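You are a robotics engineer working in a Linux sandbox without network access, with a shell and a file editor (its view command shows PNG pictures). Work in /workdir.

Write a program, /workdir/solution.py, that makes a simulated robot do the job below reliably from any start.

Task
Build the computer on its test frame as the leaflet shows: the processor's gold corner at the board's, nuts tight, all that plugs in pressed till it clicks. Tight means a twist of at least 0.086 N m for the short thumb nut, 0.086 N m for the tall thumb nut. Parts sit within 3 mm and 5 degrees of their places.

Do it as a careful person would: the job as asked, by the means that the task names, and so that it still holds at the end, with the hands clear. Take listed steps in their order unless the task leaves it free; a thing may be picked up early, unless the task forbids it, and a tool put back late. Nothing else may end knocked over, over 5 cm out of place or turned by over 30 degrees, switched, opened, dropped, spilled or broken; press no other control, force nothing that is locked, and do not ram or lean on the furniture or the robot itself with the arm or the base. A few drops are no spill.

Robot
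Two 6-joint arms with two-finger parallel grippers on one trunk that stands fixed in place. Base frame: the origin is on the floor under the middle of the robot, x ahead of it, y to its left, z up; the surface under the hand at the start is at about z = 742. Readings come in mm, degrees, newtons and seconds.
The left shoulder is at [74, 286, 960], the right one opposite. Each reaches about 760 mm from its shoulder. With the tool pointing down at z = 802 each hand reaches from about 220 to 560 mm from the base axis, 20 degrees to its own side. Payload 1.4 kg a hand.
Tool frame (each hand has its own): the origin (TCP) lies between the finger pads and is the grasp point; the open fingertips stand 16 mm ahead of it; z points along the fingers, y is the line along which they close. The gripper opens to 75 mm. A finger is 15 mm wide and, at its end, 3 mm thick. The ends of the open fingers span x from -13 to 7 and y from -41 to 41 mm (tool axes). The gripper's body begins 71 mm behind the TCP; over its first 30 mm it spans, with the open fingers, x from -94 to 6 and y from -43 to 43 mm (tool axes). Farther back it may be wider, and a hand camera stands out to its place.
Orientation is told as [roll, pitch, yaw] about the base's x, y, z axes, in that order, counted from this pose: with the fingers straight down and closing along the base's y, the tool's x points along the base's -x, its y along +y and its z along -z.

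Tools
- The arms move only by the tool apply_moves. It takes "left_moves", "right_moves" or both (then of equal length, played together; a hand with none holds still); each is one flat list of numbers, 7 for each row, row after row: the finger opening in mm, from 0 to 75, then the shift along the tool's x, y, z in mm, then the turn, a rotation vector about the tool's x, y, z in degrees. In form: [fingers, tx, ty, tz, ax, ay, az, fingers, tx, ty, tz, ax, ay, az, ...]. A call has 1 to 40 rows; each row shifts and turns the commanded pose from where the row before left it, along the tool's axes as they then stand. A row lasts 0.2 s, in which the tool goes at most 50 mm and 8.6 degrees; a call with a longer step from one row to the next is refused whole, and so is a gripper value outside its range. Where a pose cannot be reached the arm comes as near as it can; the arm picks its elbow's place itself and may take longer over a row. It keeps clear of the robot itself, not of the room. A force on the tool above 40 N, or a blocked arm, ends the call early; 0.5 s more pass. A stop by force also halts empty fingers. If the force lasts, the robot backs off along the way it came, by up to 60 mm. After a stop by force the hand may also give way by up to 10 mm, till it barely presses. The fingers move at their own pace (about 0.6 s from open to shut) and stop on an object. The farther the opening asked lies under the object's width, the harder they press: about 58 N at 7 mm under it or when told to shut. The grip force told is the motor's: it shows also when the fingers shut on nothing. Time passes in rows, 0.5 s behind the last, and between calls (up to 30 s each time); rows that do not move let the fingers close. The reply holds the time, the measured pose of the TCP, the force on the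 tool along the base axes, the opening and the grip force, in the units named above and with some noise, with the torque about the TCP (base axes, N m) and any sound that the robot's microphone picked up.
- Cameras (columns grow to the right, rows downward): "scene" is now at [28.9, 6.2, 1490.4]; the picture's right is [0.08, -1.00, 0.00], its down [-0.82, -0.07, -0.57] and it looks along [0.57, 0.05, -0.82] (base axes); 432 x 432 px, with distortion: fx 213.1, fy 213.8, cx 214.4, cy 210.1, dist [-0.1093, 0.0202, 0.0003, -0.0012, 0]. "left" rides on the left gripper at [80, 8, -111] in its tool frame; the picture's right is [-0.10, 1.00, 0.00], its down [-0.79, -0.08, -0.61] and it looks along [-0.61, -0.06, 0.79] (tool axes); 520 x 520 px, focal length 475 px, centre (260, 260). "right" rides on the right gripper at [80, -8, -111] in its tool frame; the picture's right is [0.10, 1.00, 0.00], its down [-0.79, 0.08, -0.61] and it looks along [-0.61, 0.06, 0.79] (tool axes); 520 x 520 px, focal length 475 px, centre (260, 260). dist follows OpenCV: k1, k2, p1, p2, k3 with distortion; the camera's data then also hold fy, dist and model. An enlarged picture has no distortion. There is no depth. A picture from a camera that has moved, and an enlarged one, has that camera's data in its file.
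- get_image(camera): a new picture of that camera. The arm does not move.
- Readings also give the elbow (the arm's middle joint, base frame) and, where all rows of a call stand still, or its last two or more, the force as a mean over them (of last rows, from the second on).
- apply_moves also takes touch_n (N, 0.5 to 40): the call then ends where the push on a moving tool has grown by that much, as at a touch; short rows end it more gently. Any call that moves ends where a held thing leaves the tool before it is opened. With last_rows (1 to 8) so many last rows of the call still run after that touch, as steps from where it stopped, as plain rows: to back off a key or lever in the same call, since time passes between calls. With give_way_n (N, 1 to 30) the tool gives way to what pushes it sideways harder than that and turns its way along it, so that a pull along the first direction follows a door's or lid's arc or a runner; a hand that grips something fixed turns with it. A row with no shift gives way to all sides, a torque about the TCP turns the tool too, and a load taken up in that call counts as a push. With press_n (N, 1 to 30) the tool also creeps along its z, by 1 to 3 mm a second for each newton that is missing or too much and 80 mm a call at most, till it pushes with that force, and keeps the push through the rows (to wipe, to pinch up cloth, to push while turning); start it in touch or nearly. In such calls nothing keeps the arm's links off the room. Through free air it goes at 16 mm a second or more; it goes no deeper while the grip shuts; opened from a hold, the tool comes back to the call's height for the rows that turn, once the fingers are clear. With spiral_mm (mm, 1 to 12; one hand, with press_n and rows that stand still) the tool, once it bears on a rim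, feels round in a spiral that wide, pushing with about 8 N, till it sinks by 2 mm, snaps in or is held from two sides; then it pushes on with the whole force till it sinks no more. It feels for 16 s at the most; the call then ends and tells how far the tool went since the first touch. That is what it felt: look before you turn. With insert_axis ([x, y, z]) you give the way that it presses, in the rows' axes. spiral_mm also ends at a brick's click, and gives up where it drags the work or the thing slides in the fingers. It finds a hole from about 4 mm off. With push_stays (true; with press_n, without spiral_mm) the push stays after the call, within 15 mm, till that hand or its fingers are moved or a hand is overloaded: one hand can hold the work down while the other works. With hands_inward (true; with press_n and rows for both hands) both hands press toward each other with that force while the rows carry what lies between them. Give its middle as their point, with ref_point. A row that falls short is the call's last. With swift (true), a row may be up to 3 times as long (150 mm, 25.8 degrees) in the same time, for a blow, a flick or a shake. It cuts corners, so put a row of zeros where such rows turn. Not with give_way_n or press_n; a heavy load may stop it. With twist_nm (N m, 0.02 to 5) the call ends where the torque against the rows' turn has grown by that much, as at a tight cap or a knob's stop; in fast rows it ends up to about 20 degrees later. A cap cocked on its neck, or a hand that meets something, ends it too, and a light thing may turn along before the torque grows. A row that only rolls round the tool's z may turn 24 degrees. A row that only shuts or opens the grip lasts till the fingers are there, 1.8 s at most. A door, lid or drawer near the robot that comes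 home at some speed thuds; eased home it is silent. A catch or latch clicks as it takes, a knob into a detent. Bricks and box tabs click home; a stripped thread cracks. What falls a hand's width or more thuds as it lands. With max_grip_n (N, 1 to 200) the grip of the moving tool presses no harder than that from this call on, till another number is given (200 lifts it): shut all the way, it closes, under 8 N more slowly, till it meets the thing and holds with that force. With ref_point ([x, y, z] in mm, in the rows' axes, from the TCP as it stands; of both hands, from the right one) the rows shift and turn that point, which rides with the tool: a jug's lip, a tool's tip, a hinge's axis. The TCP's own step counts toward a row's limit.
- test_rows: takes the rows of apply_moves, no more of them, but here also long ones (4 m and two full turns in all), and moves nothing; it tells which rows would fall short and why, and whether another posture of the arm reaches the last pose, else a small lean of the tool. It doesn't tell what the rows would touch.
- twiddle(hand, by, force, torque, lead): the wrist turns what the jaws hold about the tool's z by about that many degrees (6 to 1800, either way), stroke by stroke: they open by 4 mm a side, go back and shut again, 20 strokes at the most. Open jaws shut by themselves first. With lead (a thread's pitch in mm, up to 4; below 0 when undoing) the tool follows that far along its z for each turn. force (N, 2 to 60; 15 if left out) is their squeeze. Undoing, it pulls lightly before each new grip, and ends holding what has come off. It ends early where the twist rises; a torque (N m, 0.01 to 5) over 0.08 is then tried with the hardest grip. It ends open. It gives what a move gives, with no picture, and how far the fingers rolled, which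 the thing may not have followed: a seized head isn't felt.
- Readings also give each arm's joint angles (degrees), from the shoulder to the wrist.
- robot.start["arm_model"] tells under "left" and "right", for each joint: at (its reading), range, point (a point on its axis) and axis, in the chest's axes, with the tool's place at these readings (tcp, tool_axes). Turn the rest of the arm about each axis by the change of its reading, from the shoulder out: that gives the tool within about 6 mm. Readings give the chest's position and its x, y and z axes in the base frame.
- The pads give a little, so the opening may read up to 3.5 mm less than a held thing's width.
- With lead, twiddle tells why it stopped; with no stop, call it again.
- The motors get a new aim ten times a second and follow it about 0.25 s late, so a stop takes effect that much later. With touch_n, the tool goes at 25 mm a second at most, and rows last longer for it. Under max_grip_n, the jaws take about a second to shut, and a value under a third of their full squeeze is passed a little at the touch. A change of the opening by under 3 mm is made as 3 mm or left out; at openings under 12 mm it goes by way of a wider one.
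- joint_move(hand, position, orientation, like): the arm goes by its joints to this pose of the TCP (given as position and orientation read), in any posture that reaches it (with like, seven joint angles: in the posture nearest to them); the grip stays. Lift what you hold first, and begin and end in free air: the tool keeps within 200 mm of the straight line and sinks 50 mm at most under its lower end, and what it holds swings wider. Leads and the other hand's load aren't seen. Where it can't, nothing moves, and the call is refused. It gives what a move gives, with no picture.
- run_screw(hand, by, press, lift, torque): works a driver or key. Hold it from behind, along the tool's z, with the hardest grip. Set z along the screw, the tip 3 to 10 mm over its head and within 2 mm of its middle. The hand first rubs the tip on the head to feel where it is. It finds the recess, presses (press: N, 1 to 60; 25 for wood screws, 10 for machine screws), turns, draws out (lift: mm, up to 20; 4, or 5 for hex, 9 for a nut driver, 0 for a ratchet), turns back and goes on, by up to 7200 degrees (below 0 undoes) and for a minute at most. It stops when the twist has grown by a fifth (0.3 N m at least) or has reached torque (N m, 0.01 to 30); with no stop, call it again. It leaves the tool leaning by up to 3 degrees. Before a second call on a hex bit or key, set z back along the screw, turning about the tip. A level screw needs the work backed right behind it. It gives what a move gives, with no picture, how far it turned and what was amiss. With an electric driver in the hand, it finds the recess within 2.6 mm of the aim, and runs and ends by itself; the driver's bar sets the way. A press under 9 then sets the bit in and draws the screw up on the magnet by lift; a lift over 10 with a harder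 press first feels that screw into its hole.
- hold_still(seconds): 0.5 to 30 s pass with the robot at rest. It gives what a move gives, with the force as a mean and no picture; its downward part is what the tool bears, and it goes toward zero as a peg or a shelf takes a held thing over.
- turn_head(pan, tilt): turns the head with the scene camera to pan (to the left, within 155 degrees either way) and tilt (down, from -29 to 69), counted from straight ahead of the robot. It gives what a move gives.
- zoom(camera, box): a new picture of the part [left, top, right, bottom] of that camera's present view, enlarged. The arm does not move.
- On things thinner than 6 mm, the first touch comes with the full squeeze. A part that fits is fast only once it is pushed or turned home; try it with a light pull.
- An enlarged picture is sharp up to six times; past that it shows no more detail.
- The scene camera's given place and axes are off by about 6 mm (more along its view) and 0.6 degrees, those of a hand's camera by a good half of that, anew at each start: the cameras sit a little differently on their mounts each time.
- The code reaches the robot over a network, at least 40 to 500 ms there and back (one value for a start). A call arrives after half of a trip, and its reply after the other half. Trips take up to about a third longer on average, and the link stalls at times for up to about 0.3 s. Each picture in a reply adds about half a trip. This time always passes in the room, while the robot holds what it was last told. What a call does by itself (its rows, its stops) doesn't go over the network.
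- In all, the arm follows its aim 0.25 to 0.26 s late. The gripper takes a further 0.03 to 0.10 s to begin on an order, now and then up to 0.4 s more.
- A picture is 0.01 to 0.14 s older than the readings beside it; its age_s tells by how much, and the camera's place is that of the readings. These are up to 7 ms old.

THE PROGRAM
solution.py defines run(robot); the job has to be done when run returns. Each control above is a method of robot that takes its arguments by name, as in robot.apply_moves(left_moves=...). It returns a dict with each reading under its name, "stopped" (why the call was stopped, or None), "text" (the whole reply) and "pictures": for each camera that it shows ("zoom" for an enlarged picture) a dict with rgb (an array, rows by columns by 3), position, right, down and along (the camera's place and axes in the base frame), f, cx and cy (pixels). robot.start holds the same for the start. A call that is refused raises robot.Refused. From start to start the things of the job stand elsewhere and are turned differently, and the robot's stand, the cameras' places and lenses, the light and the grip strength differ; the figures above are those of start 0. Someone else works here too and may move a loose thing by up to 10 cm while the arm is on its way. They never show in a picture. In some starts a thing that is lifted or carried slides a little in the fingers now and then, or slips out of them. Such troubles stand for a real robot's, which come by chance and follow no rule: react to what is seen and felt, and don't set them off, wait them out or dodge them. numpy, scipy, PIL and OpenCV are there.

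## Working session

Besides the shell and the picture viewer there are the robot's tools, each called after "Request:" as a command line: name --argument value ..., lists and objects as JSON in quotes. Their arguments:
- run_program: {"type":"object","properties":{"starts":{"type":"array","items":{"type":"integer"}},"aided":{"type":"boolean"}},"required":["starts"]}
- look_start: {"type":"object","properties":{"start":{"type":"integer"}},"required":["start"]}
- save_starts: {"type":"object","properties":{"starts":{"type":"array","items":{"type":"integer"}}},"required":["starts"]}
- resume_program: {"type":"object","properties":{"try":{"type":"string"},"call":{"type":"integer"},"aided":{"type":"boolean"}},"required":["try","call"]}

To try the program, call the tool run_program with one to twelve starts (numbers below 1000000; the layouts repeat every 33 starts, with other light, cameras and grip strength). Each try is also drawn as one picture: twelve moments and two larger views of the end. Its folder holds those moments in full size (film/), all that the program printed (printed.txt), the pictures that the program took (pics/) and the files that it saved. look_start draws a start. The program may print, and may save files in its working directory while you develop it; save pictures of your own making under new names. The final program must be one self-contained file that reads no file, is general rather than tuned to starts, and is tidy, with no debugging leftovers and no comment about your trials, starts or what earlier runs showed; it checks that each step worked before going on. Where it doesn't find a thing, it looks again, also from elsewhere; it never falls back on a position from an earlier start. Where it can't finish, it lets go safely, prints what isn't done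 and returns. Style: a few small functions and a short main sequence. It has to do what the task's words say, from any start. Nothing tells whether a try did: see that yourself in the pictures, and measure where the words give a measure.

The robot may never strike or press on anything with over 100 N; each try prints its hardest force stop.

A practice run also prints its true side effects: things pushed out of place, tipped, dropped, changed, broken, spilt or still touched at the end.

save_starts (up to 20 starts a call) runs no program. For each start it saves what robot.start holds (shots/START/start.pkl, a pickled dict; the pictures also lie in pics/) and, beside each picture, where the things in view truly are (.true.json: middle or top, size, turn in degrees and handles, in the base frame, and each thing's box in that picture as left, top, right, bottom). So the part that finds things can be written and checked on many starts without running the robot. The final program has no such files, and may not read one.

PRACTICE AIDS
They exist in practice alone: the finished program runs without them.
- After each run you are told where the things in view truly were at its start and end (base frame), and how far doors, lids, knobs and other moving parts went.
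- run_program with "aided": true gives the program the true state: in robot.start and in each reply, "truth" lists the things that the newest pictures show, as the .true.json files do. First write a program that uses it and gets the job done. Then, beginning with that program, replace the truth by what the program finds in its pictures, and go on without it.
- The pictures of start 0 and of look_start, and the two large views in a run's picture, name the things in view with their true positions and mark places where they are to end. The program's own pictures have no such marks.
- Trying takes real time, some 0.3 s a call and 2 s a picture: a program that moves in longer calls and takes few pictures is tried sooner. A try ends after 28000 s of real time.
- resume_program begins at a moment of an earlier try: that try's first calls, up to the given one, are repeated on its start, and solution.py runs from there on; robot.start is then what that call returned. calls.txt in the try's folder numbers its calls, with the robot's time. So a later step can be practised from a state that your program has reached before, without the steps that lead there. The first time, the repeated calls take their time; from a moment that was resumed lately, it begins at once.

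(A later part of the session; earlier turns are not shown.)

```bash
cd /workdir; cat src/85_fit.py src/90_main.py; cat exp/r3.py exp/build.py
```

```text
# ---------------------------------------------------------------- fitting parts

def offset(part, parent, seat):
    """How far a part is beside its seat, and how far the points of its underside are above their places there."""
    pose = inv(parent.pose()) @ part.pose()
    return (pose - seat)[:2, 3], (apply(pose, part.kind.sole) - apply(seat, part.kind.sole))[:, 2]


def sits(part, parent, seat):
    """Whether a part that does not plug in has gone down over its posts or into its socket; a nut, as far as its thread."""
    beside, above = offset(part, parent, seat)
    if part.kind in NUTS:
        return norm(beside) < 2.5 and above.max() < part.kind.entry - max(.5, norm(beside) - .3)
    return norm(beside) < 2.5 and above.max() < min(part.kind.entry - 1, 3)


def press(bench, part, parent, seat):
    """Presses a held part down; one that plugs in, harder and harder until it clicks or goes astray."""
    arm, clicks, start = part.holder(), bench.clicks, part.place()
    goal = shift(z=-offset(part, parent, seat)[1].mean()) @ arm.pose()
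    for force in range(6, 32, 5) if part.kind.clicks else [5]:
        able = arm.push(goal, -force * Z, start)
        note('  pressed', force, part.place() - start, arm.force)
        if bench.clicks > clicks or not able or norm((part.place() - start)[:2]) > 3 + force / 10 + part.kind.entry / 5:
            break
    if part.kind.clicks and bench.clicks <= clicks:
        arm.push(arm.pose(), -Z, start)
        part.unsettle()


def insert(bench, part, parent, seat):
    """Dips a held part into its seat until it goes in, and presses it home. Gives the arms that watch."""
    arm, entry, clicks, aside = part.holder(), part.kind.entry, bench.clicks, np.zeros(2)

    def tool(height):
        return parent.pose() @ shift(*aside, entry + height) @ seat @ inv(part.local)

    def watch():
        seen = False
        for watcher in watchers if bench.clicks <= clicks else ():
            seen |= bool(bench.examine(watcher, part, parent, seat, seen))
        note('  off', step_to(seat, inv(parent.pose()) @ part.pose()))
        return seen

    def home():
        return bench.clicks > clicks if part.kind.clicks else sits(part, parent, seat)

    arm.other().park()
    arm.travel(tool(20))
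    bench.look(arm)
    watchers = post_watcher(bench, part, tool(4) @ part.local)
    if not watch() and len(watchers) > 1:
        part.stray = True
        raise Trouble(f'the {part.name} is not seen in the hand')
    for attempt in range(9):
        if attempt % 3 == 0:
            arm.glide(tool(5))
            watch()
            arm.reach(tool(3), 2.5)
        arm.land([tool(3), tool(3), tool(-1.5)], 3, part.place())
        note('  pecked', step_to(seat, inv(parent.pose()) @ part.pose()), aside)
        part.loosen((.2, .1, .3, .2, .7, .2), arm.pose(), arm.place())
        parent.loosen((.2, .2, 0, 0, 0, .05))
        watch()
        beside, above = offset(part, parent, seat)
        if not home() and part.kind not in NUTS and norm(beside) < 3.5 and above.mean() < entry + (.7 if norm(beside) < 1.3 else -1.5):
            press(bench, part, parent, seat)
            watch()
        if home():
            return watchers
        aside = (aside - .45 * beside + apply(turn(z=137.5 * (attempt + 9 * bench.attempt)), (.3 + .1 * attempt) * X)[:2]).clip(-2.5, 2.5)
    raise Trouble(f'the {part.name} did not go into its seat')


def fit_part(bench, part, parent, seat):
    """Puts a part on its seat and makes sure that it is there."""
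    if part.stray:
        find(bench, part)
    if part.kind.clicks or part.holder() or not sits(part, parent, seat):
        seat = bring(bench, part, parent, seat)
        watchers = insert(bench, part, parent, seat)
        part.fitted, clicks = part.kind.clicks, bench.clicks
        let_go(bench, part, parent)
        if part.kind.clicks:
            part.fitted = bench.clicks >= clicks
        else:
            views = [view for watcher in watchers if (view := bench.examine(watcher, part, parent, seat))]
            note('  seated', step_to(seat, part.local))
            part.fitted = bool(views) and sits(part, parent, seat) and not part.turn_round(views, .3)
        if not part.fitted:
            part.stray = True
            raise Trouble(f'the {part.name} does not sit')
    part.fitted = True


def strokes_for(bench, part, pose):
    """An arm, its opening and its tool's poses, against the nut's seat, through the best stroke that turns the nut clockwise."""
    heights, head, found = bench.heights(part, *bench.arms), shift(z=part.kind.points[:, 2].max() - 2.5), []
    for arm, pitch, opening in itertools.product(bench.arms, (-14, 0, -25), (30, 24)):
        tools = np.array([head @ turn(z=-a) @ turn(y=pitch) @ OVER @ shift(z=4 - TIP) for a in np.arange(0, 360, 7.2)])
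        cost = reach_cost(arm, pose @ tools, heights, [opening]) + abs(pitch + 14) / 50 + (30 - opening) / 10
        for count, first in itertools.product(range(7, 32, 2), range(len(tools))):
            chosen = (first + np.arange(count)) % len(tools)
            found.append((cost[chosen].max() + 60 / count, arm, opening, tools[chosen]))
    cost, *best = min(found, key=lambda f: f[0])
    note('  tighten', cost, best[0].side, best[1], len(best[2]), 180 - tilt_of(best[2][0]))
    if not np.isfinite(cost):
        raise Trouble(f'no hand can turn the {part.name}')
    return best


def stroke(part, arm, opening, poses, test):
    """Turns a nut through one stroke and goes back. With test, tells whether it resisted a twist above the one asked for."""
    def turn_through(way, **options):
        return arm.follow(arm.led(way) + lead(arm.side, way, -2 * Z, part.place()), **options)

    arm.reach(poses[0], 2)
    arm.grip(0, 45)
    if not 12 < arm.gap < 18:
        part.fitted, part.stray = False, True
        raise Trouble(f'the fingers missed the {part.name}')
    way = arm.joints_at(poses)
    resisted = test and bool(turn_through(way[1:4], expected='torque grew', twist_nm=.1)['stopped'])
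    way = way[:9:2] if resisted else way[::2]
    turn_through(way[1 + test:], swift=True)
    note('  stroke', test, resisted, step_to(arm.pose_at(way[-1]), arm.pose()), arm.gap)
    arm.opening = opening
    arm.move(way[::-1], [arm.aim], swift=True, max_grip_n=200)
    return resisted


def tighten(bench, part, parent, seat):
    """Turns a nut down on its post until it is so tight that the fingers slip on it and it twice resists the test."""
    arm, opening, tools = strokes_for(bench, part, parent.pose() @ seat)
    arm.other().park()
    arm.opening, resisted = opening, 0
    for go, height in ((arm.travel, 30), (arm.glide, 16)):
        go(shift(z=height) @ parent.pose() @ seat @ tools[0])
        bench.look(arm)
    for count, turned in enumerate(np.arange(0, 6000, 7.2 * (len(tools) - 1))):
        if count % 4 == 3:
            bench.look(arm)
        resisted = resisted + 1 if stroke(part, arm, opening, parent.pose() @ seat @ tools, bool(turned > 1700)) else 0
        if resisted == 2:
            return arm.lift(40)
    part.fitted, part.stray = False, True
    raise Trouble(f'the {part.name} does not get tight')


# ---------------------------------------------------------------- the job

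TRIES = 8


def mount(bench, part, parent, seat):
    """One step of the leaflet."""
    if not part.fitted:
        fit_part(bench, part, parent, seat)
    part.settle(parent, seat, (.5, .5, .2, .05, .05, .25))
    if part.kind in NUTS:
        tighten(bench, part, parent, seat)


def recover(bench):
    """After some trouble, gets both hands clear, with what they still hold, and looks over the table."""
    for arm in bench.arms:
        if not arm.load:
            arm.release()
    for arm in bench.arms:
        if arm.place()[2] < 900 or arm.adrift:
            arm.lift(40)
    if bench.attempt % 3 == 0 or not any(arm.load for arm in bench.arms):
        survey(bench)
    calibrate(bench, [arm for arm in bench.arms if not arm.load and (arm.misses or bench.attempt % 3 == 0)])
    for arm in bench.arms:
        if arm.load and arm.load.stray:
            arm.load.stray = False
            put_aside(bench, arm.load)


def persist(action, bench, *arguments):
    """Does something, and tries again after any trouble."""
    for bench.attempt in range(TRIES):
        try:
            if bench.attempt:
                recover(bench)
            return action(bench, *arguments)
        except Exception as trouble:
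            note('TROUBLE', trouble if isinstance(trouble, Trouble) else traceback.format_exc()[-600:].replace('\n', ' '))
            if bench.attempt == TRIES - 1:
                raise


def stand_down(bench):
    """Sets down what a hand still holds and takes both hands away."""
    for arm in bench.arms:
        if arm.load:
            put_aside(bench, arm.load)
    for arm in bench.arms:
        arm.park()


def run(robot):
    bench, steps = Bench(robot), list(STEPS)
    try:
        bench.face_table()
        persist(survey, bench)
        persist(calibrate, bench, bench.arms)
        persist(bring_frame_near, bench)
        while steps:
            kind, on_board, seat = steps[0]
            part = next(part for part in bench.parts if part.kind is kind and not part.fitted)
            persist(mount, bench, part, bench.board if on_board else bench.frame, seat)
            steps.pop(0)
    except Exception as trouble:
        print(f'Stopped: {trouble}. Not fitted:', ', '.join(kind.name for kind, _, _ in steps))
            recover(bench)
        persist(stand_down, bench)
TRIES=5
def run(robot):
    try:
        if STATE: bench=restore_state(robot,STATE); first=int(TAG)
        else:
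            bench=Bench(robot); bench.face_table(); persist(survey,bench); save_state(bench,'s'); first=0; persist(calibrate,bench,bench.arms)
            persist(bring_frame_near,bench)
        for i,(kind,on_board,seat) in list(enumerate(STEPS))[first:globals().get('LAST',99)]:
            note('STEP',i,kind.name); save_state(bench,str(i))
            part=next(p for p in bench.parts if p.kind is kind and not p.fitted)
            try: persist(mount,bench,part,bench.board if on_board else bench.frame,seat)
            except Exception as e:
                note('FAILED',i,e); print(i,str(e)[:70])
                if i==0: break
                with contextlib.suppress(Exception): recover(bench); stand_down(bench)
                for arm in bench.arms:
                    if arm.load: arm.load.put(None,arm.load.pose(),(1,)*6); arm.load.solids=None; arm.release()
                part.fitted=True
            finish()
        persist(stand_down,bench); note('STEP',20,'end')
    except Exception:
        print(traceback.format_exc()[-400:])
    finish()
# build.py script.py [run tag]  -> solution.py (dev build; with a saved state embedded for resume)
import sys,glob,base64,zlib,pickle
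s=''.join(open(f).read() for f in sorted(glob.glob('/workdir/src/[0-9]*.py')))
if len(sys.argv)>1:
    s+=open('/workdir/exp/dev.py').read()+'\nSTATE=None\n'
    if len(sys.argv)>2:
        raw=open(f'/workdir/runs/{sys.argv[2]}/state_{sys.argv[3]}.pkl','rb').read(); print('resume at call',pickle.loads(raw)['calls'])
        s+='STATE=pickle.loads(zlib.decompress(base64.b64decode(%r))); TAG=%r\n'%(base64.b64encode(zlib.compress(raw)).decode(),sys.argv[3])
    s+=open(sys.argv[1]).read()
compile(s,'solution.py','exec'); open('/workdir/solution.py','w').write(s)
```

```bash
cd /workdir; cat exp/dev.py exp/off.py exp/pk.py exp/tr.sh exp/show.py; ls runs | tail -20; cat src/55_search.py | head -5
```

```text
# ================= development shim (not part of the final program)
import pickle, time, traceback, base64, zlib, io, sys
np.set_printoptions(precision=1, suppress=True, linewidth=250)
class DEV: calls=0; seen=[]; trace=open('trace.txt','w'); now=0; truth={}; bench=None
def note(*a):
    print('%d t%.0f'%(DEV.calls,DEV.now),*[round(x,2) if isinstance(x,float) else x for x in a],file=DEV.trace,flush=True)
_call=Bench.call
def _logged(self,name,**k):
    DEV.calls+=1; r=_call(self,name,**k); DEV.now=r.get('time_s',DEV.now)
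    if 'left_position' in r:
        extra=[l for l in r['text'].split('\n') if l and not l.startswith(('time_s','left_','right_','chest','head'))]
        arms=[a for a in self.arms if a.side+'_moves' in k or k.get('hand')==a.side]
        note('   .',name[:5],*['%s n%d p%s F%s g%.1f d%s'%(a.side[0],len(k.get(a.side+'_moves',[]))//7,a.place(),a.force,a.gap,a.aim-a.joints) if 0 else '%s n%d p%s F%s g%.1f'%(a.side[0],len(k.get(a.side+'_moves',[]))//7,a.place(),a.force,a.gap) for a in arms],*extra)
    for t in r.get('truth') or []: DEV.truth.setdefault(t['name'],[]).append((DEV.calls,t))
    return r
Bench.call=_logged
_picture=Bench.picture
def _pic(self,*a,**k):
    v=_picture(self,*a,**k); v.call=DEV.calls; return v
Bench.picture=_pic
_observe=World.observe
def _obs(self,view,thing,*a,**k):
    camera=view.camera
    things=[thing]
    before=inv(camera.pose())@things[0].pose(); t=time.time(); s=_observe(self,view,thing,*a,**k)
    after=inv(camera.pose())@things[0].pose(); step=step_to(camera.pose()@before,camera.pose()@after)
    note('   ~',getattr(view,'call',0),things[0].name,s if s is None else round(float(s),2),step,'%.1fs'%(time.time()-t))
    DEV.seen.append(dict(call=getattr(view,'call',0),name=things[0].name,support=s,camera=camera.pose(),poses=[(t.name,t.pose()) for t in self.things if t.solids],hands=[(t.pose(),t.gap) for t in self.things if isinstance(t,Hand)],pose=things[0].pose()))
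    return s
World.observe=_obs
def save_state(bench,tag):
    th=bench.world.things; ix={id(t):i for i,t in enumerate(th)}
    st=dict(calls=DEV.calls,doubt=bench.world.doubt,lenses={n:{k:v for k,v in l.items() if k!='rgb'} for n,l in bench.lenses.items()},
        things=[{k:(('T',ix[id(v)]) if isinstance(v,Thing) else v) for k,v in vars(t).items() if k not in('world','bench','kind','solids','states')}|{'has':bool(t.solids)} for t in th],
        extra={k:v for k,v in vars(bench).items() if isinstance(v,(int,float,str,bool))})
    pickle.dump(st,open('state_%s.pkl'%tag,'wb')); note('STATE',tag)
def restore_state(robot,st):
    robot.start.setdefault('pictures',{}); bench=Bench(robot); th=bench.world.things; bench.lenses=st['lenses']; bench.world.doubt=st['doubt'].copy(); DEV.calls=st['calls']; vars(bench).update(st['extra'])
    shapes={'table':TABLE,'frame':FRAME,'left tray':LEFT_TRAY,'right tray':RIGHT_TRAY,'chest':CHEST}
    for t,d in zip(th,st['things']):
        for k,v in d.items():
            if k=='has': t.solids=(t.kind.solids if isinstance(t,Part) else shapes[t.name]) if v else None
            else: setattr(t,k,th[v[1]] if isinstance(v,tuple) and v[0]=='T' else v)
    return bench
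def finish():
    pickle.dump(dict(seen=DEV.seen,truth=DEV.truth),open('seen.pkl','wb'))
# offline bench from a saved state, with views of a run
exec(open('/workdir/exp/v.py').read())
def note(*a): pass
def bench_at(run,tag):
    st=pickle.load(open(f'/workdir/runs/{run}/state_{tag}.pkl','rb'))
    class Fake: start=globals()['start'](0)
    bench=Bench(Fake()); th=bench.world.things; bench.lenses=st['lenses']; bench.world.doubt=st['doubt'].copy()
    for t,d in zip(th,st['things']):
        for k,v in d.items():
            if k=='has': t.solids=(t.kind.solids if isinstance(t,Part) else SHAPES[t.name]) if v else None
            else: setattr(t,k,th[v[1]] if isinstance(v,tuple) and v[0]=='T' else v)
    return bench
def camera_at(run,call):
    C=[int(l.split()[0]) for l in open(f'/workdir/runs/{run}/calls.txt') if l.split()[-1] in('zoom','get_image')]
    F=sorted(glob.glob(f'/workdir/runs/{run}/pics/*.png'),key=lambda f:int(os.path.basename(f).split('_')[0]))
    return F[C.index(call)-len(C)]
def view_in(bench,run,call,gap=75):
    v=viewat(run,call); arm=min(bench.arms,key=lambda a:min(1e3*(not np.isfinite(strain(joints_for(a.side,v.told@inv(MOUNT[a.side]))))),1e3)+(a.side!=side_of(run,call)))
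    arm=bench.arms[side_of(run,call)=='right']; arm.take(v.told@inv(MOUNT[arm.side])); arm.gap=gap; v.pose=arm.camera.pose(); v.arm=arm; return v
def side_of(run,call):
    v=viewat(run,call); best=None
    for l in open(f'/workdir/runs/{run}/trace.txt'):
        w=l.split()
        if len(w)>5 and w[2]=='.' and int(w[0])<call:
            import re
            for s,p in re.findall(r' ([lr]) n\d+ p\[(.*?)\]',l): 
                best=best or {}; best[s]=np.array(p.split(),float)
    return {'l':'left','r':'right'}[min(best,key=lambda s:norm(best[s]-(v.told@inv(MOUNT['left']))[:3,3]))]
# pk.py run [steps..]: for each insert, estimated offsets (before peck / after) and true offsets from the seat
exec(open('/workdir/exp/v.py').read())
import re
run=sys.argv[1]; S=seen(run); T=S['truth']; want=[int(a) for a in sys.argv[2:]]
def tpose(name,call):
    ts=[(abs(c-call),t) for c,t in T[name]]; t=min(ts,key=lambda x:x[0])[1]; return t
step=None; out=[]
for l in open(f'/workdir/runs/{run}/trace.txt'):
    w=l.split()
    if len(w)<3: continue
    if w[2]=='STEP':
        step=min(int(w[3]),19); kind,onb,seat=STEPS[step]
        if not want or step in want: out.append(f'\n{step} {kind.name[:8]}:')
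    if step is None or want and step not in want: continue
    if w[2] in('off','seated'):
        c=int(w[0]); v=np.array(re.search(r'\[(.*?)\]',l).group(1).split(),float)
        nm={'coin cell':'clock cell'}.get(kind.name,kind.name); ts=[t for cc,t in T.get(nm,[]) if c-2<=cc<=c]
        if onb or step in(1,2):
            b=tpose('main board',c); P=shift(*b['centre'])@turn(z=b['yaw'])@shift(*-BOARD.middle); G=P@(seat if onb else inv(BOARD_SEAT)@seat)
        else:
            b=tpose('main board',c+400 if step==0 else c); P=shift(*b['centre'])@turn(z=b['yaw'])@shift(*-BOARD.middle)@inv(BOARD_SEAT); G=P@seat
        e=min(((np.array(t['centre'])-apply(G,kind.middle))@P[:3,:3] for t in ts),key=norm,default=None)
        f=lambda v:','.join('%.1f'%x for x in v[:3])
        out.append(f"{'S' if w[2]=='seated' else ''}{c}({f(v)}|{f(e) if e is not None else ''})")
    if w[2]=='pecked': out.append('*')
    if 'snap' in l: out.append('SNAP')
print(' '.join(out))
# tr.sh run [from] [to] [level]   level 0: notes only, 1: + moves, 2: + fits
awk -v a=${2:-0} -v b=${3:-99999} -v l=${4:-0} '$1>=a && $1<=b { if ($3=="~" && l<2 && !($0 ~ / 0\.0 \[/ && l==1)) next; if ($3=="." && l<1 && $0 !~ /stop|ound|reach|twid/) next; print }' /workdir/runs/$1/trace.txt | sed -e "s/ [a-z]* joints allow[^]]*]//g; s/\[ */[/g; s/  */ /g; s/\. / /g; s/\.\]/]/g; s/ \]/]/g; s/-0 /0 /g; s/ apply//; s/np\.[a-z]*64//g" | cut -c1-${W:-200}
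# show.py run cols size call[n] ...   (n = no marks)
exec(open('/workdir/exp/v.py').read())
run,cols,size=sys.argv[1],int(sys.argv[2]),int(sys.argv[3])
if os.path.exists('/tmp/m.png'): os.remove('/tmp/m.png')
def one(c):
    r=run
    if ':' in c: r,c=c.split(':')
    return shot(r,int(c.rstrip('n')),size=size,marks=not c.endswith('n'))
sheet([one(c) for c in sys.argv[4:]],cols)
022_start1
022_start11
022_start3
022_start5
023_start10
023_start11
023_start2
023_start3
024_start12
024_start13
024_start14
024_start15
024_start16
024_start17
024_start18
024_start19
025_start14
025_start18
025_start19
025_start2


# ---------------------------------------------------------------- searching for things whose place is not known

def mosaic(pictures, camera):
```

```bash
cd /workdir; cat exp/v.py; head -5 runs/025_start18/calls.txt; ls runs/025_start18 | head -50; ls runs/025_start18/pics | wc -l; python exp/sum.py 025_start14 025_start18 025_start2 025_start19
```

```text
# offline helpers on top of the src files
import sys,pickle,glob,time,json,os
sys.path.insert(0,'/workdir/exp')
for _f in sorted(glob.glob('/workdir/src/[1-8]*.py')): exec(compile(open(_f).read(),_f,'exec'))
np.set_printoptions(precision=2,suppress=True,linewidth=200)
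def load(run): return pickle.load(open(f'/workdir/runs/{run}/log.pkl','rb'))
def start(s): return pickle.load(open(f'/workdir/shots/{s}/start.pkl','rb'))
def pose_rpy(p,o):
    M=shift(*p); M[:3,:3]=Rotation.from_euler('xyz',o,degrees=True).as_matrix()@np.diag([-1.,1,-1]); return M
def logviews(run):
    out=[]
    for i,e in enumerate(load(run)):
        if e['name'] in('get_image','zoom') and e['args']['camera']!='scene':
            v=View(list(e['r']['pictures'].values())[0]); v.side=e['args']['camera']; s=e['state']; v.raw=list(e['r']['pictures'].values())[0]['rgb']
            v.gap=s[v.side+'_finger_gap']; v.q=np.array(s[v.side+'_joint angles'])[[0,1,3,4,5,6]]; v.i=i; v.zoomed=e['name']=='zoom'; v.run=run
            v.key=(run,out[-1].key[1] if v.zoomed else i); out.append(v)
    return out
def synth(v,scene,step=1):
    u=np.stack(np.meshgrid(np.arange(0,v.size[0],step),np.arange(0,v.size[1],step)),-1).astype(float)
    return cast(v,scene,u.reshape(-1,2))[2].reshape(u.shape[0],-1,3).clip(0,255).astype(np.uint8)
def draw(v,bodies,others=(),k=2,flip=True,crop=None,gamma=.75,spacing=4,size=None):
    im=getattr(v,'raw',v.rgb); im=(255*(np.float32(im)/255)**gamma).astype(np.uint8)[...,::-1]
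    p=v.project(outline(v,bodies,others,spacing)[0])[0] if bodies else np.zeros((0,2))
    x0,y0,w=0,0,int(v.size[0])
    if crop is not None:
        c,w=crop; x0,y0=[int(np.clip(a-w/2,0,n-w)) for a,n in zip(c,v.size)]
    if size: k=size/w
    im=np.ascontiguousarray(im[y0:y0+w,x0:x0+w]); im=cv2.resize(im,(int(round(im.shape[1]*k)),int(round(im.shape[0]*k))),interpolation=cv2.INTER_CUBIC)
    for q in (p-[x0,y0]+.5)*k-.5: cv2.circle(im,tuple(int(a*16) for a in q),12,(255,0,255),-1,cv2.LINE_AA,4)
    return np.ascontiguousarray(im[::-1,::-1]) if flip else im
def sheet(ims,cols,path='/tmp/m.png'):
    ims=list(ims)
    while len(ims)%cols: ims.append(ims[0]*0)
    cv2.imwrite(path,np.vstack([np.hstack(ims[i:i+cols]) for i in range(0,len(ims),cols)]))
class Light:
    def __init__(s,points,colour): s.points=np.array(points,float); s.colour=colour
    def moved(s,pose): return Light(apply(pose,s.points),s.colour)
def light(build,*a):
    global Solid
    keep,Solid=Solid,Light
    try: return build(*a)
    finally: Solid=keep
def adjust(build,P,sig,views,bodies_of,group_of,group_pose,group_sig,reaches=(6,4,3,3),others_of=lambda v:[],spacing=5):
    """build(P)->dict name->solids; bodies_of(v)->[(name,pose)] in the group frame; v.pose = group_pose[g] @ v.base"""
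    names=[k for k in P if sig(k)>0]; P0=dict(P); P=dict(P); G=sorted(set(map(group_of,views))); n=len(names); tot={g:np.zeros(6) for g in G}
    for reach in reaches:
        M=build(P); pts={k:np.concatenate([s.points for s in m]) for k,m in M.items()}
        D={k:np.zeros(p.shape+(n,)) for k,p in pts.items()}; E={}
        for j,nm in enumerate(names):
            for k,m in light(build,{**P,nm:P[nm]+.01}).items(): D[k][...,j]=(np.concatenate([s.points for s in m])-pts[k])/.01
        for k,m in M.items(): E[k]=np.concatenate([s.edges+o for s,o in zip(m,np.cumsum([0]+[len(s.points) for s in m]))])
        data=[]
        for v in views:
            g=group_of(v); v.pose=group_pose[g]@v.base; bl=bodies_of(v)
            for bi,(k,pose) in enumerate(bl):
                p,nr,col,kn=outline(v,[(M[k],pose)],[(M[a],b) for j,(a,b) in enumerate(bl) if j!=bi]+others_of(v),spacing)
                if len(p)<3: continue
                l=apply(inv(pose),p); A,B=pts[k][E[k][:,0]],pts[k][E[k][:,1]]; d=B-A
                t=(((l[:,None]-A)*d).sum(2)/(d*d).sum(1)).clip(0,1); e=norm(A+t[...,None]*d-l[:,None],axis=2).argmin(1); t=t[np.arange(len(e)),e][:,None,None]
                dp=(1-t)*D[k][E[k][e,0]]+t*D[k][E[k][e,1]]
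                s=slopes(v,p,nr,v.pose[:3,3]); off,q=edge_evidence(v,v.project(p)[0],nr,col,kn,reach)
                data.append((G.index(g),np.c_[np.einsum('ni,nij->nj',s[:,:3]@pose[:3,:3],dp),-s],off,q))
        x=np.zeros(n+6*len(G)); pr=np.r_[[1/sig(k)**2 for k in names],np.tile(1/np.square(group_sig),len(G))]; x0=np.r_[[P[k]-P0[k] for k in names],np.concatenate([tot[g] for g in G])]
        for width in np.geomspace(reach*.6,1,5):
            H=np.diag(pr); b=-pr*x0; sup=[]
            for gi,J,off,q in data:
                ix=np.r_[:n,n+6*gi:n+6*gi+6]; w=q/(1+((off-(J@x[ix])[:,None])/width)**2)**2; be=w.argmax(1); r=np.arange(len(be)); w=w[r,be]
                W=J.T*w/(width**2*max(2,len(w)/80)); H[np.ix_(ix,ix)]+=W@J; b[ix]+=W@off[r,be]; sup.append(w)
            x=np.linalg.solve(H,b)
        for j,k in enumerate(names): P[k]+=x[j]
        done=set()
        for v in views:
            g=group_of(v)
            if g in done: continue
            done.add(g); i=G.index(g); s=x[n+6*i:n+6*i+6]; group_pose[g]=about(v.pose[:3,3],s)@group_pose[g]; tot[g]+=s
        print('support %.3f'%np.concatenate(sup).mean(),end=' ')
    for v in views: v.pose=group_pose[group_of(v)]@v.base
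    sd=np.sqrt(np.diag(inv(H))[:n]); print('\n'+' '.join('%s=%.2f(%.2f)'%(k,P[k],s) for k,s in zip(names,sd)))
    return P,tot
def rectify(views,M,xr,yr,s,grid=20,z=0):
    Xg,Yg=np.meshgrid(np.arange(xr[0],xr[1],1/s),np.arange(yr[1],yr[0],-1/s)); P=apply(M,np.stack([Xg,Yg,Xg*0+z],-1)); st=[]
    for v in views:
        u,d=v.project(P); m=v.shows(u)&(d>30)&(d<450)
        if hasattr(v,'hand'):
            k=cv2.dilate((synth(v,v.hand,4)[...,0]>0).astype(np.uint8),np.ones((7,7))); m&=read_at(k,u/4)==0
        im=read_at(v.rgb,u); im[~m]=np.nan; st.append(im)
    import warnings; warnings.simplefilter('ignore'); can=np.nan_to_num(np.nanmedian(st,0)).astype(np.uint8)[...,::-1].copy()
    for x in np.arange(np.ceil(xr[0]/grid)*grid,xr[1],grid):
        cv2.putText(can,'%d'%x,(int((x-xr[0])*s)-10,12),0,.4,(0,0,255),1)
        for y in np.arange(np.ceil(yr[0]/grid)*grid,yr[1],grid): cv2.circle(can,(int(round((x-xr[0])*s)),int(round((yr[1]-y)*s))),1,(255,0,255),-1)
    for y in np.arange(np.ceil(yr[0]/grid)*grid,yr[1],grid): cv2.putText(can,'%d'%y,(0,int((yr[1]-y)*s)+4),0,.4,(0,0,255),1)
    return can
def plot(series,w=900,h=170,title=''):
    im=np.full((h,w,3),255,np.uint8); series=[np.asarray(s,float) for s in series]; lo,hi=min(s.min() for s in series),max(s.max() for s in series); n=max(map(len,series))
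    for s,c in zip(series,[(200,0,0),(0,0,220),(0,150,0),(0,0,0),(200,0,200),(0,160,200)]):
        p=np.c_[40+np.arange(len(s))*(w-45)/max(n-1,1),h-8-(s-lo)/(hi-lo+1e-9)*(h-16)]; cv2.polylines(im,[np.int32(p*16)],False,c,1,cv2.LINE_AA,4)
    cv2.putText(im,'%.1f %s'%(hi,title),(0,14),0,.45,(0,0,0),1); cv2.putText(im,'%.1f'%lo,(0,h-4),0,.45,(0,0,0),1); im[-1]=150; return im
def seen(run): return pickle.load(open(f'/workdir/runs/{run}/seen.pkl','rb'))
SHAPES={k.name:k.solids for k,_,_ in STEPS}|{'table':TABLE,'frame':FRAME,'left tray':LEFT_TRAY,'right tray':RIGHT_TRAY,'chest':CHEST}
def viewat(run,call):
    C=[int(l.split()[0]) for l in open(f'/workdir/runs/{run}/calls.txt') if l.split()[-1] in('zoom','get_image')]
    F=sorted(glob.glob(f'/workdir/runs/{run}/pics/*.png'),key=lambda f:int(os.path.basename(f).split('_')[0]))
    call=max(c for c in C if c<=call); f=F[C.index(call)-len(C)]; j=json.load(open(f[:-4]+'.json')); j=j.get('camera',j) if isinstance(j.get('camera'),dict) else j
    rgb=cv2.imread(f)[...,::-1]; v=View({**j,'rgb':rgb}); v.raw=rgb; return v
def shot(run,call,names=None,size=520,crop=None,marks=True):
    call=max(int(l.split()[0]) for l in open(f"/workdir/runs/{run}/calls.txt") if l.split()[-1] in("zoom","get_image") and int(l.split()[0])<=call); v=viewat(run,call); e=[e for e in seen(run)['seen'] if e['call']==call]
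    if not e or not marks: return draw(v,[],size=size,crop=crop)
    e=e[-1]; v.pose=e['camera']; hands=[b for P,g in e['hands'] for b in gripper(P,g)]
    B=[(SHAPES[n],P) for n,P in e['poses'] if n not in('table','chest') and (names is None or n in names)]; O=[(SHAPES[n],P) for n,P in e['poses'] if names is not None and n not in names]
    im=draw(v,B+(hands if names is None else []),O+(hands if names is not None else []),size=size,crop=crop,spacing=6); cv2.putText(im,str(call),(4,16),0,.55,(0,255,255),2); return im
_View=View
class _Cam:
    def __init__(s,p): s.p=p
    def pose(s): return s.p
class View(_View):
    def __init__(s,picture,camera=None):
        _View.__init__(s,picture,camera if hasattr(camera,'pose') else _Cam(camera))
        if s.pose is None: s.pose=s.told
1 1.1 s turn_head
2 1.1 s get_image
3 4.6 s apply_moves
4 8.4 s apply_moves
5 8.4 s zoom
calls.txt
film
film.png
pics
printed.txt
seen.pkl
solution.py
state_0.pkl
state_1.pkl
state_10.pkl
state_11.pkl
state_12.pkl
state_13.pkl
state_14.pkl
state_15.pkl
state_16.pkl
state_17.pkl
state_18.pkl
state_19.pkl
state_2.pkl
state_3.pkl
state_4.pkl
state_5.pkl
state_6.pkl
state_7.pkl
state_8.pkl
state_9.pkl
state_s.pkl
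trace.txt
1200
025_start14 start | 0:main@84 l. | 1:sn@113 lr the short thumb nut has slippe@132 lr. | 2:sn@312 lr. | 3:proc@423 l the processor has slipped out @433 l... | 4:beep@494 llr..<snap> | 5:wire@613 l.<snap> | 6:coin@643 l..<snap> | 7:memo@673 r.<snap> | 8:memo@705 r.<snap> | 9:finn@736 r...... | 10:tn@792 l. | 11:tn@898 lr.... | 12:cool@1028 r.<snap> | 13:grap@1066 rl the graphics card has slipped @1076 NOWAY@1098 NOWAY@1115 NOWAY@1142 NOWAY@1156 | 14:powe@1168 r. | 15:soli@1204 r.<snap> | 16:soli@1234 r......... NOGO@1295 r......... NOGO@1344 rlrl.......<snap> | 17:boot@1479 l...<snap> | 18:aeri@1513 r.<snap>. | 19:aeri@1543 r....<snap> | 20:end@1577 

025_start18 start | 0:main@55 l. | 1:sn@84 l. | 2:sn@174 NOWAY@202 NOWAY@218 NOWAY@232 NOWAY@259 NOWAY@274 | 3:proc@288 l. | 4:beep@318 rl......... NOGO@414 l......... NOGO@462 ll...<snap> | 5:wire@527 l.<snap> | 6:coin@557 l.<snap> | 7:memo@588 r......... NOGO@646 r.<snap> | 8:memo@669 r.<snap> | 9:finn@701 r. | 10:tn@735 r. | 11:tn@832 lr. | 12:cool@941 r..<snap> | 13:grap@988 r.<snap> | 14:powe@1017 r. | 15:soli@1054 r........<snap> | 16:soli@1139 r..<snap> | 17:boot@1172 l..<snap> | 18:aeri@1208 r......... NOGO@1268 r.....<snap> | 19:aeri@1304 r.<snap> | 20:end@1339 

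025_start2 start | 0:main@53 l. | 1:sn@83 llr. | 2:sn@219 l the short thumb nut is not as @247 l REACH@268 l REACH@284 l REACH@314 l REACH@330 | 3:proc@345 ll. | 4:beep@398 lr the beeper is not as it was@409 lr..<snap> | 5:wire@483 l.<snap> | 6:coin@513 l.<snap> | 7:memo@545 r.<snap> | 8:memo@574 r.<snap> | 9:finn@605 r. | 10:tn@640 l.. | 11:tn@738 l. | 12:cool@834 rr..<snap> | 13:grap@907 rllr MISS@966 NOWAY@986 NOWAY@999 NOWAY@1024 NOWAY@1037 | 14:powe@1049 r. | 15:soli@1084 r......... NOGO@1151 r......... NOGO@1198 r......... NOGO@1244 r......... NOGO@1312 r......... NOGO@1357 | 16:soli@1360 r........<snap> | 17:boot@1449 l....<snap> | 18:aeri@1512 r......... NOGO@1570 r.<snap> | 19:aeri@1592 r....<snap> | 20:end@1628 

025_start19 start | 0:main@111 l. | 1:sn@140 lr. | 2:sn@242 lr. | 3:proc@351 l. | 4:beep@379 lr<snap>. | 5:wire@427 l.<snap> | 6:coin@456 l.<snap> | 7:memo@483 r.<snap> | 8:memo@514 r...<snap> | 9:finn@558 r. | 10:tn@591 l... | 11:tn@688 lr. | 12:cool@797 r.<snap> | 13:grap@832 rl....<snap> | 14:powe@910 r. | 15:soli@949 r..<snap> | 16:soli@980 r.<snap> | 17:boot@1011 l..<snap> | 18:aeri@1053 r.<snap> | 19:aeri@1084 r...<snap>. | 20:end@1127 
```

```bash
cd /workdir; W=130 bash exp/tr.sh 025_start18 596 622 2; python exp/pk.py 025_start18 7
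```

```text
596 t960 ~ 596 memory module 0.39 [0.2 -0.3 -0.7 0.5 -0.3 0] 0.2s
597 t962  r n1 p[365.2 -237.4 791.5] F[2.8 1.7 0.2] g16.8
597 t962 grasp off [0.6 -0.8 0.1 0 -0.1 -0.1]
598 t962  r n1 p[365.3 -238 791.9] F[1.4 0.3 0.3] g5.0
599 t964  r n4 p[365.6 -239.3 837.1] F[6.3 2.4 -1.6] g5.0
600 t968  r n15 p[357.6 52.7 836.3] F[5.1 4.5 2] g5.0
601 t968 ~ 601 frame 0.46 [1.6 0.6 -0.9 0 -0.1 -0.1] 0.3s
601 t968 ~ 601 main board 0.48 [0 0 0 0 0 -0] 0.1s
601 t968 ~ 601 left tray 0.47 [0.1 0.2 0.6 0.1 -0.1 0.1] 0.0s
601 t968 watcher 2.94 [6.6 316.4 202.8]
602 t974  l n28 p[370.1 242.9 928.9] F[-0.1 0.2 1] g74.9
603 t974 ~ 603 frame 0.45 [1.2 -0.5 0.1 -0.1 -0.2 -0] 0.1s
603 t974 ~ 603 main board 0.49 [0 -0.2 -0.1 0 0 -0] 0.1s
603 t974 ~ 603 left tray 0.62 [0.4 0.1 -0.2 0 0 -0.1] 0.0s
603 t974 ~ 603 right tray 0.51 [4.7 -1.7 0.4 -0.1 0 0.4] 0.1s
604 t974 ~ 604 main board 0.48 [0 -0.1 0 0 0 -0] 0.2s
604 t974 ~ 604 memory module 0.51 [7.6 -0.2 -5.1 -3 -3.2 -0.1] 0.3s
605 t974 ~ 605 main board 0.41 [-0.5 0.2 -0.2 0 0 -0] 0.1s
605 t974 ~ 605 memory module 0.63 [-0.7 -0.2 2.3 -0.2 0.2 -0.1] 0.1s
605 t974 off [2.7 1.5 27.9 2.3 -3 -0.1]
606 t977  r n2 p[360 51.8 819.6] F[1.5 2.5 1.5] g5.0
607 t977 ~ 607 main board 0.0 [0 0 0 0 0 -0] 0.9s
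607 t977 ~ 607 memory module 0.5 [-0.6 0.4 0 -0.1 0 0] 0.0s
608 t977 ~ 608 main board 0.43 [-0.2 -0.1 0.1 0 0 -0] 0.1s
608 t977 ~ 608 memory module 0.53 [-0.1 0 0.1 0 0 0] 0.0s
608 t977 off [-0.4 2.5 10.6 0.4 -0.2 -0.2]
609 t979  r n1 p[359.9 52 819.5] F[7.9 10.2 -0.2] g5.0
610 t980  r n1 p[357.1 53 817.9] F[-4.4 -4.8 0.4] g5.0
611 t982  r n6 p[358.7 50.9 817.1] F[3.6 3.3 6] g5.0
611 t982 pecked [1.5 0.7 7.9 0.1 -0.1 0] [0 0]
612 t982 ~ 612 main board 0.0 [0 0 0 0 0 -0] 0.7s
612 t982 ~ 612 memory module 0.44 [0 0.2 0.3 0 -0.3 -0] 0.0s
613 t982 ~ 613 main board 0.42 [-0.3 0 -0.3 0 0 -0] 0.2s
613 t982 ~ 613 memory module 0.56 [0 0.2 0 0.3 -0.1 0.3] 0.0s
613 t982 off [0.3 1.2 8.1 0.3 -0.1 0.3]
614 t984  r n6 p[357.9 50.5 816.5] F[1.4 2 8.2] g5.0
614 t984 pecked [2 -0.3 7.3 -0.1 -0.3 0.2] [0.2 -0.6]
615 t984 ~ 615 main board 0.0 [0 0 0 0 0 0] 0.7s
615 t984 ~ 615 memory module 0.44 [0.7 0.2 0.5 0.1 -1 -0.1] 0.0s
616 t984 ~ 616 main board 0.42 [-0.1 0 0 0 0 -0] 0.1s
616 t984 ~ 616 memory module 0.52 [0 0.1 0 0.2 0 0.1] 0.0s
616 t984 off [0.8 0.8 8.2 1 0 0.2]
617 t987  r n6 p[358 51.3 817.4] F[-5.1 -4.6 5.8] g5.0
617 t987 pecked [1.2 0.1 8.4 0.3 -0.2 0.2] [-0.5 -0.7]
618 t987 ~ 618 main board 0.0 [0 0 0 0 0 -0] 0.7s
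618 t987 ~ 618 memory module 0.46 [0.3 0.3 -0.1 0 -0.2 -0] 0.0s
619 t987 ~ 619 main board 0.43 [0 0.2 0 0 0 -0] 0.1s
619 t987 ~ 619 memory module 0.64 [-0.1 0 0.1 0.1 0 0] 0.0s
619 t987 off [0 1 8.6 0.6 0 0.3]
620 t990  r n1 p[356.5 52.4 820.4] F[-0.6 -0.2 0.8] g5.0
621 t990 ~ 621 main board 0.0 [0 0 0 0 0 0] 0.7s
621 t990 ~ 621 memory module 0.52 [0.4 0.1 -0.2 0 -0.1 0] 0.0s
622 t990 ~ 622 main board 0.36 [-0.4 0.8 0.2 0 0 0] 0.1s
622 t990 ~ 622 memory module 0.54 [0 0 0.1 0 0 -0] 0.0s
622 t990 off [0 -1.6 10 0 -0.1 -0]

7 memory m: 605(2.7,1.5,27.9|0.9,2.6,24.0) 608(-0.4,2.5,10.6|-1.0,3.6,7.0) * 613(0.3,1.2,8.1|-1.1,2.6,5.0) * 616(0.8,0.8,8.2|-0.1,1.6,4.0) * 619(0.0,1.0,8.6|-1.1,1.6,5.0) 622(-0.0,-1.6,10.0|-1.1,0.6,5.0) * 625(1.3,-2.3,5.0|-0.1,-0.4,1.0) * 628(1.4,-1.6,4.8|-0.1,-0.4,1.0) * 631(0.9,-1.8,4.9|-0.1,-0.4,1.0) 634(-11.8,2.9,11.1|-5.1,2.7,8.0) * 640(-8.8,2.2,2.2|-3.1,1.7,0.0) * 643(-8.2,2.1,1.4|-3.1,1.7,-1.0) * 646(-8.5,1.4,2.0|-3.1,0.7,0.0) 655(9.7,-2.2,24.5|8.9,-0.6,21.0) 658(1.6,4.1,4.9|0.9,3.6,6.0) * 662(0.5,-0.2,-0.2|-0.1,-0.4,1.0) SNAP 666(2.8,-0.4,-4.4|-0.1,-0.4,0.0)
```

```bash
cd /workdir; python exp/show.py 025_start18 3 500 603 604 605 607 612 613
```

```text
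(no output)
```

View /tmp/m.png

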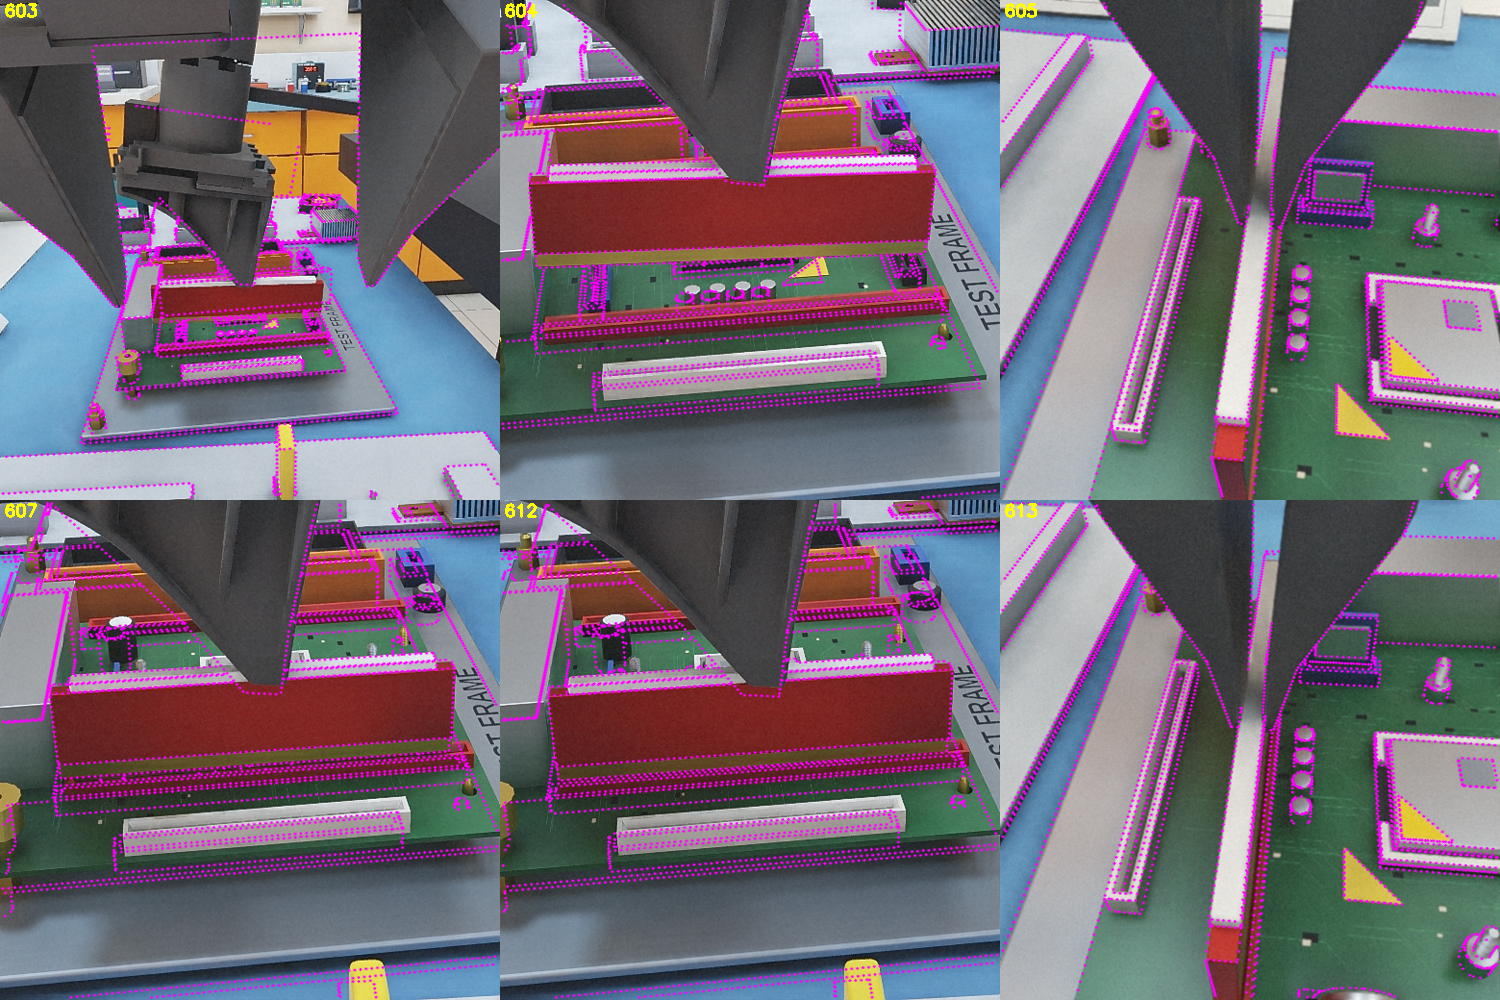

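```bash
cd /workdir; W=110 bash exp/tr.sh 025_start14 1243 1262 2 | grep -v ' [lr] n'; python exp/pk.py 025_start14 16 | cut -c1-400;  W=110 bash exp/tr.sh 025_start18 1216 1236 2 | grep -v ' [lr] n'; python exp/pk.py 025_start18 18 | cut -c1-400
```

```text
1245 t2290 ~ 1245 solid state drive 0.53 [0.3 -0.8 0.6 -0.4 -0.3 -0.1] 0.1s
1246 t2291 grasp off [-0.1 -0.5 -1.5 0 0.2 -0.2]
1250 t2299 ~ 1250 frame 0.47 [-2.2 0.1 1.1 0.2 -0.2 0] 0.2s
1250 t2299 ~ 1250 left tray 0.61 [0 0 -0.7 -0.1 0.1 -0] 0.1s
1250 t2299 watcher 3.7 [-83 344.9 118.6]
1252 t2306 ~ 1252 frame 0.31 [-0.9 -0.1 -0.6 0.1 0.1 -0] 0.7s
1252 t2306 ~ 1252 main board 0.31 [0.1 0 -0.1 0 0 -0] 0.4s
1252 t2306 ~ 1252 right tray 0.43 [0 -0.1 0.1 0 0 -0] 0.1s
1253 t2306 ~ 1253 frame 0.0 [0 0 0 0 0 0] 0.9s
1253 t2306 ~ 1253 solid state drive 0.49 [-2.2 2 -4.2 1.3 0.1 1] 0.2s
1254 t2306 ~ 1254 frame 0.4 [0 -0.2 0.2 0 0 -0] 0.1s
1254 t2306 ~ 1254 solid state drive 0.55 [-0.7 3.4 -2.6 0.3 0.2 -0.3] 0.1s
1254 t2306 off [-3.5 -8 43.7 -1.3 -0.7 0.9]
1256 t2311 ~ 1256 frame 0.0 [0 0 0 0 0 -0] 0.8s
1256 t2311 ~ 1256 solid state drive 0.45 [0.2 0.4 -0.2 0.1 0.1 -0.1] 0.0s
1257 t2311 ~ 1257 frame 0.34 [0 0.3 0.2 0.1 -0.1 -0] 0.1s
1257 t2311 ~ 1257 solid state drive 0.47 [0 0.4 -0.1 0.1 0 -0.1] 0.0s
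1257 t2311 off [0 0.3 28.1 0.3 0.1 -0.3]
1258 t2314 pecked [-0.2 -0.5 24.7 -0.4 -0.1 0.1] [0 0]
1259 t2314 ~ 1259 frame 0.0 [0 0 0 0 0 0] 0.8s
1259 t2314 ~ 1259 solid state drive 0.52 [-0.6 0.5 0.6 0.2 0.1 -0.1] 0.0s
1260 t2314 ~ 1260 frame 0.0 [0 0 0 0 0 -0] 0.1s
1260 t2314 ~ 1260 solid state drive 0.48 [0.1 0.2 0 0 0 -0] 0.0s
1260 t2314 off [0 -1.9 25.3 -0.7 -0.1 0]
1261 t2318 pecked [-1.8 0.1 24.8 -0.2 0.2 0.2] [0.3 0.9]
1262 t2318 ~ 1262 frame 0.0 [0 0 0 0 0 0] 0.8s
1262 t2318 ~ 1262 solid state drive 0.45 [0.3 0.2 0.8 0.1 0 -0.1] 0.0s

16 solid st: 1254(-3.5,-8.0,43.7|-4.9,1.0,45.1) 1257(0.0,0.3,28.1|-0.8,7.6,29.1) * 1260(0.0,-1.9,25.3|0.5,5.8,27.1) * 1263(-1.8,-1.9,26.4|-1.7,6.5,27.1) * 1266(-0.6,-0.3,26.0|-1.1,9.6,27.1) 1270(-0.2,0.6,23.0|-0.3,3.6,24.1) 1273(1.9,0.0,31.5|1.2,7.9,32.1) * 1277(0.9,-0.7,26.3|1.2,7.9,27.1) * 1280(0.8,2.6,26.1|0.9,9.9,27.1) * 1283(0.0,-0.0,26.3|0.0,8.7,27.1) 1286(1.9,1.3,28.9|1.7,11.0,27.1) * 1289(
1218 t1998 ~ 1218 aerial 0.66 [-0.6 1.6 1.6 -0.2 -0.3 -0.4] 0.1s
1220 t1999 grasp off [0.2 0.2 0 0.3 -0.3 -0]
1224 t2007 ~ 1224 frame 0.41 [0.9 0.7 -2.2 0.2 -0.4 -0.1] 0.4s
1224 t2007 ~ 1224 left tray 0.58 [0.3 -0.5 0.2 0.1 0 -0.1] 0.1s
1224 t2007 watcher 3.21 [-152.5 277.3 202.8]
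1226 t2014 ~ 1226 frame 0.45 [0.4 -0.1 -1.3 0 -0.1 -0.1] 0.2s
1226 t2014 ~ 1226 main board 0.48 [0.1 -0.1 -0.1 0 0 -0] 0.1s
1226 t2014 ~ 1226 left tray 0.67 [0.4 -0.1 0.7 0.1 -0.1 -0] 0.0s
1226 t2014 ~ 1226 right tray 0.49 [-2.3 -0.9 0.1 0 0 0.3] 0.1s
1227 t2014 ~ 1227 frame 0.35 [0 -0.1 0 0 0 -0] 0.5s
1227 t2014 ~ 1227 aerial 0.64 [-0.7 -0.7 -0.3 -0.1 0.2 0] 0.1s
1228 t2014 ~ 1228 frame 0.0 [0 0 0 0 0 0] 0.1s
1228 t2014 ~ 1228 aerial 0.46 [0.1 0 -0.2 -0.2 -0.1 0] 0.0s
1228 t2014 off [0.3 -2.2 28.7 -0.3 -0.6 0.5]
1230 t2016 ~ 1230 frame 0.33 [0.2 0 -0.1 0 0 0] 0.4s
1230 t2016 ~ 1230 aerial 0.67 [-0.1 0 -0.2 0 0 0] 0.0s
1231 t2016 ~ 1231 frame 0.29 [0.1 0.5 0.7 0 0 -0] 0.2s
1231 t2016 ~ 1231 aerial 0.46 [0 0.1 -0.1 -0.1 0 0] 0.0s
1231 t2016 off [-0.7 0.2 14.4 0 -0.2 0.1]
1235 t2021 pecked [0.8 -0.1 12.5 0.1 0.2 0.1] [0 0]
1236 t2021 ~ 1236 frame 0.33 [0.1 0 -0.1 0 0 0] 0.4s
1236 t2021 ~ 1236 aerial 0.67 [0.1 0.1 -0.1 0 0 0] 0.0s

18 aerial: 1228(0.3,-2.2,28.7|1.0,-3.6,20.7) 1231(-0.7,0.2,14.4|-1.0,-1.5,7.7) * 1237(-0.7,-0.0,13.2|0.0,-1.5,7.7) * 1240(-0.8,0.2,13.2|0.0,-1.5,7.7) * 1243(-0.5,0.1,13.2|0.0,-1.5,7.7) 1246(-0.2,0.4,13.4|0.0,-1.5,6.7) * 1250(-1.1,0.4,8.0|0.0,-1.5,2.7) * 1253(-0.2,0.4,8.0|0.0,-1.5,2.7) * 1256(-0.4,0.5,8.1|0.0,-1.5,2.7) 1259(0.3,1.0,9.1|1.0,-1.6,2.7) * 1262(-0.6,0.3,7.6|0.0,-1.5,2.7) * 1265(-0.1,0.6
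```

```bash
cd /workdir; python exp/show.py 025_start14 3 500 1252 1259 1260 025_start18:1226 025_start18:1252 025_start18:1253
```

```text
(no output)
```

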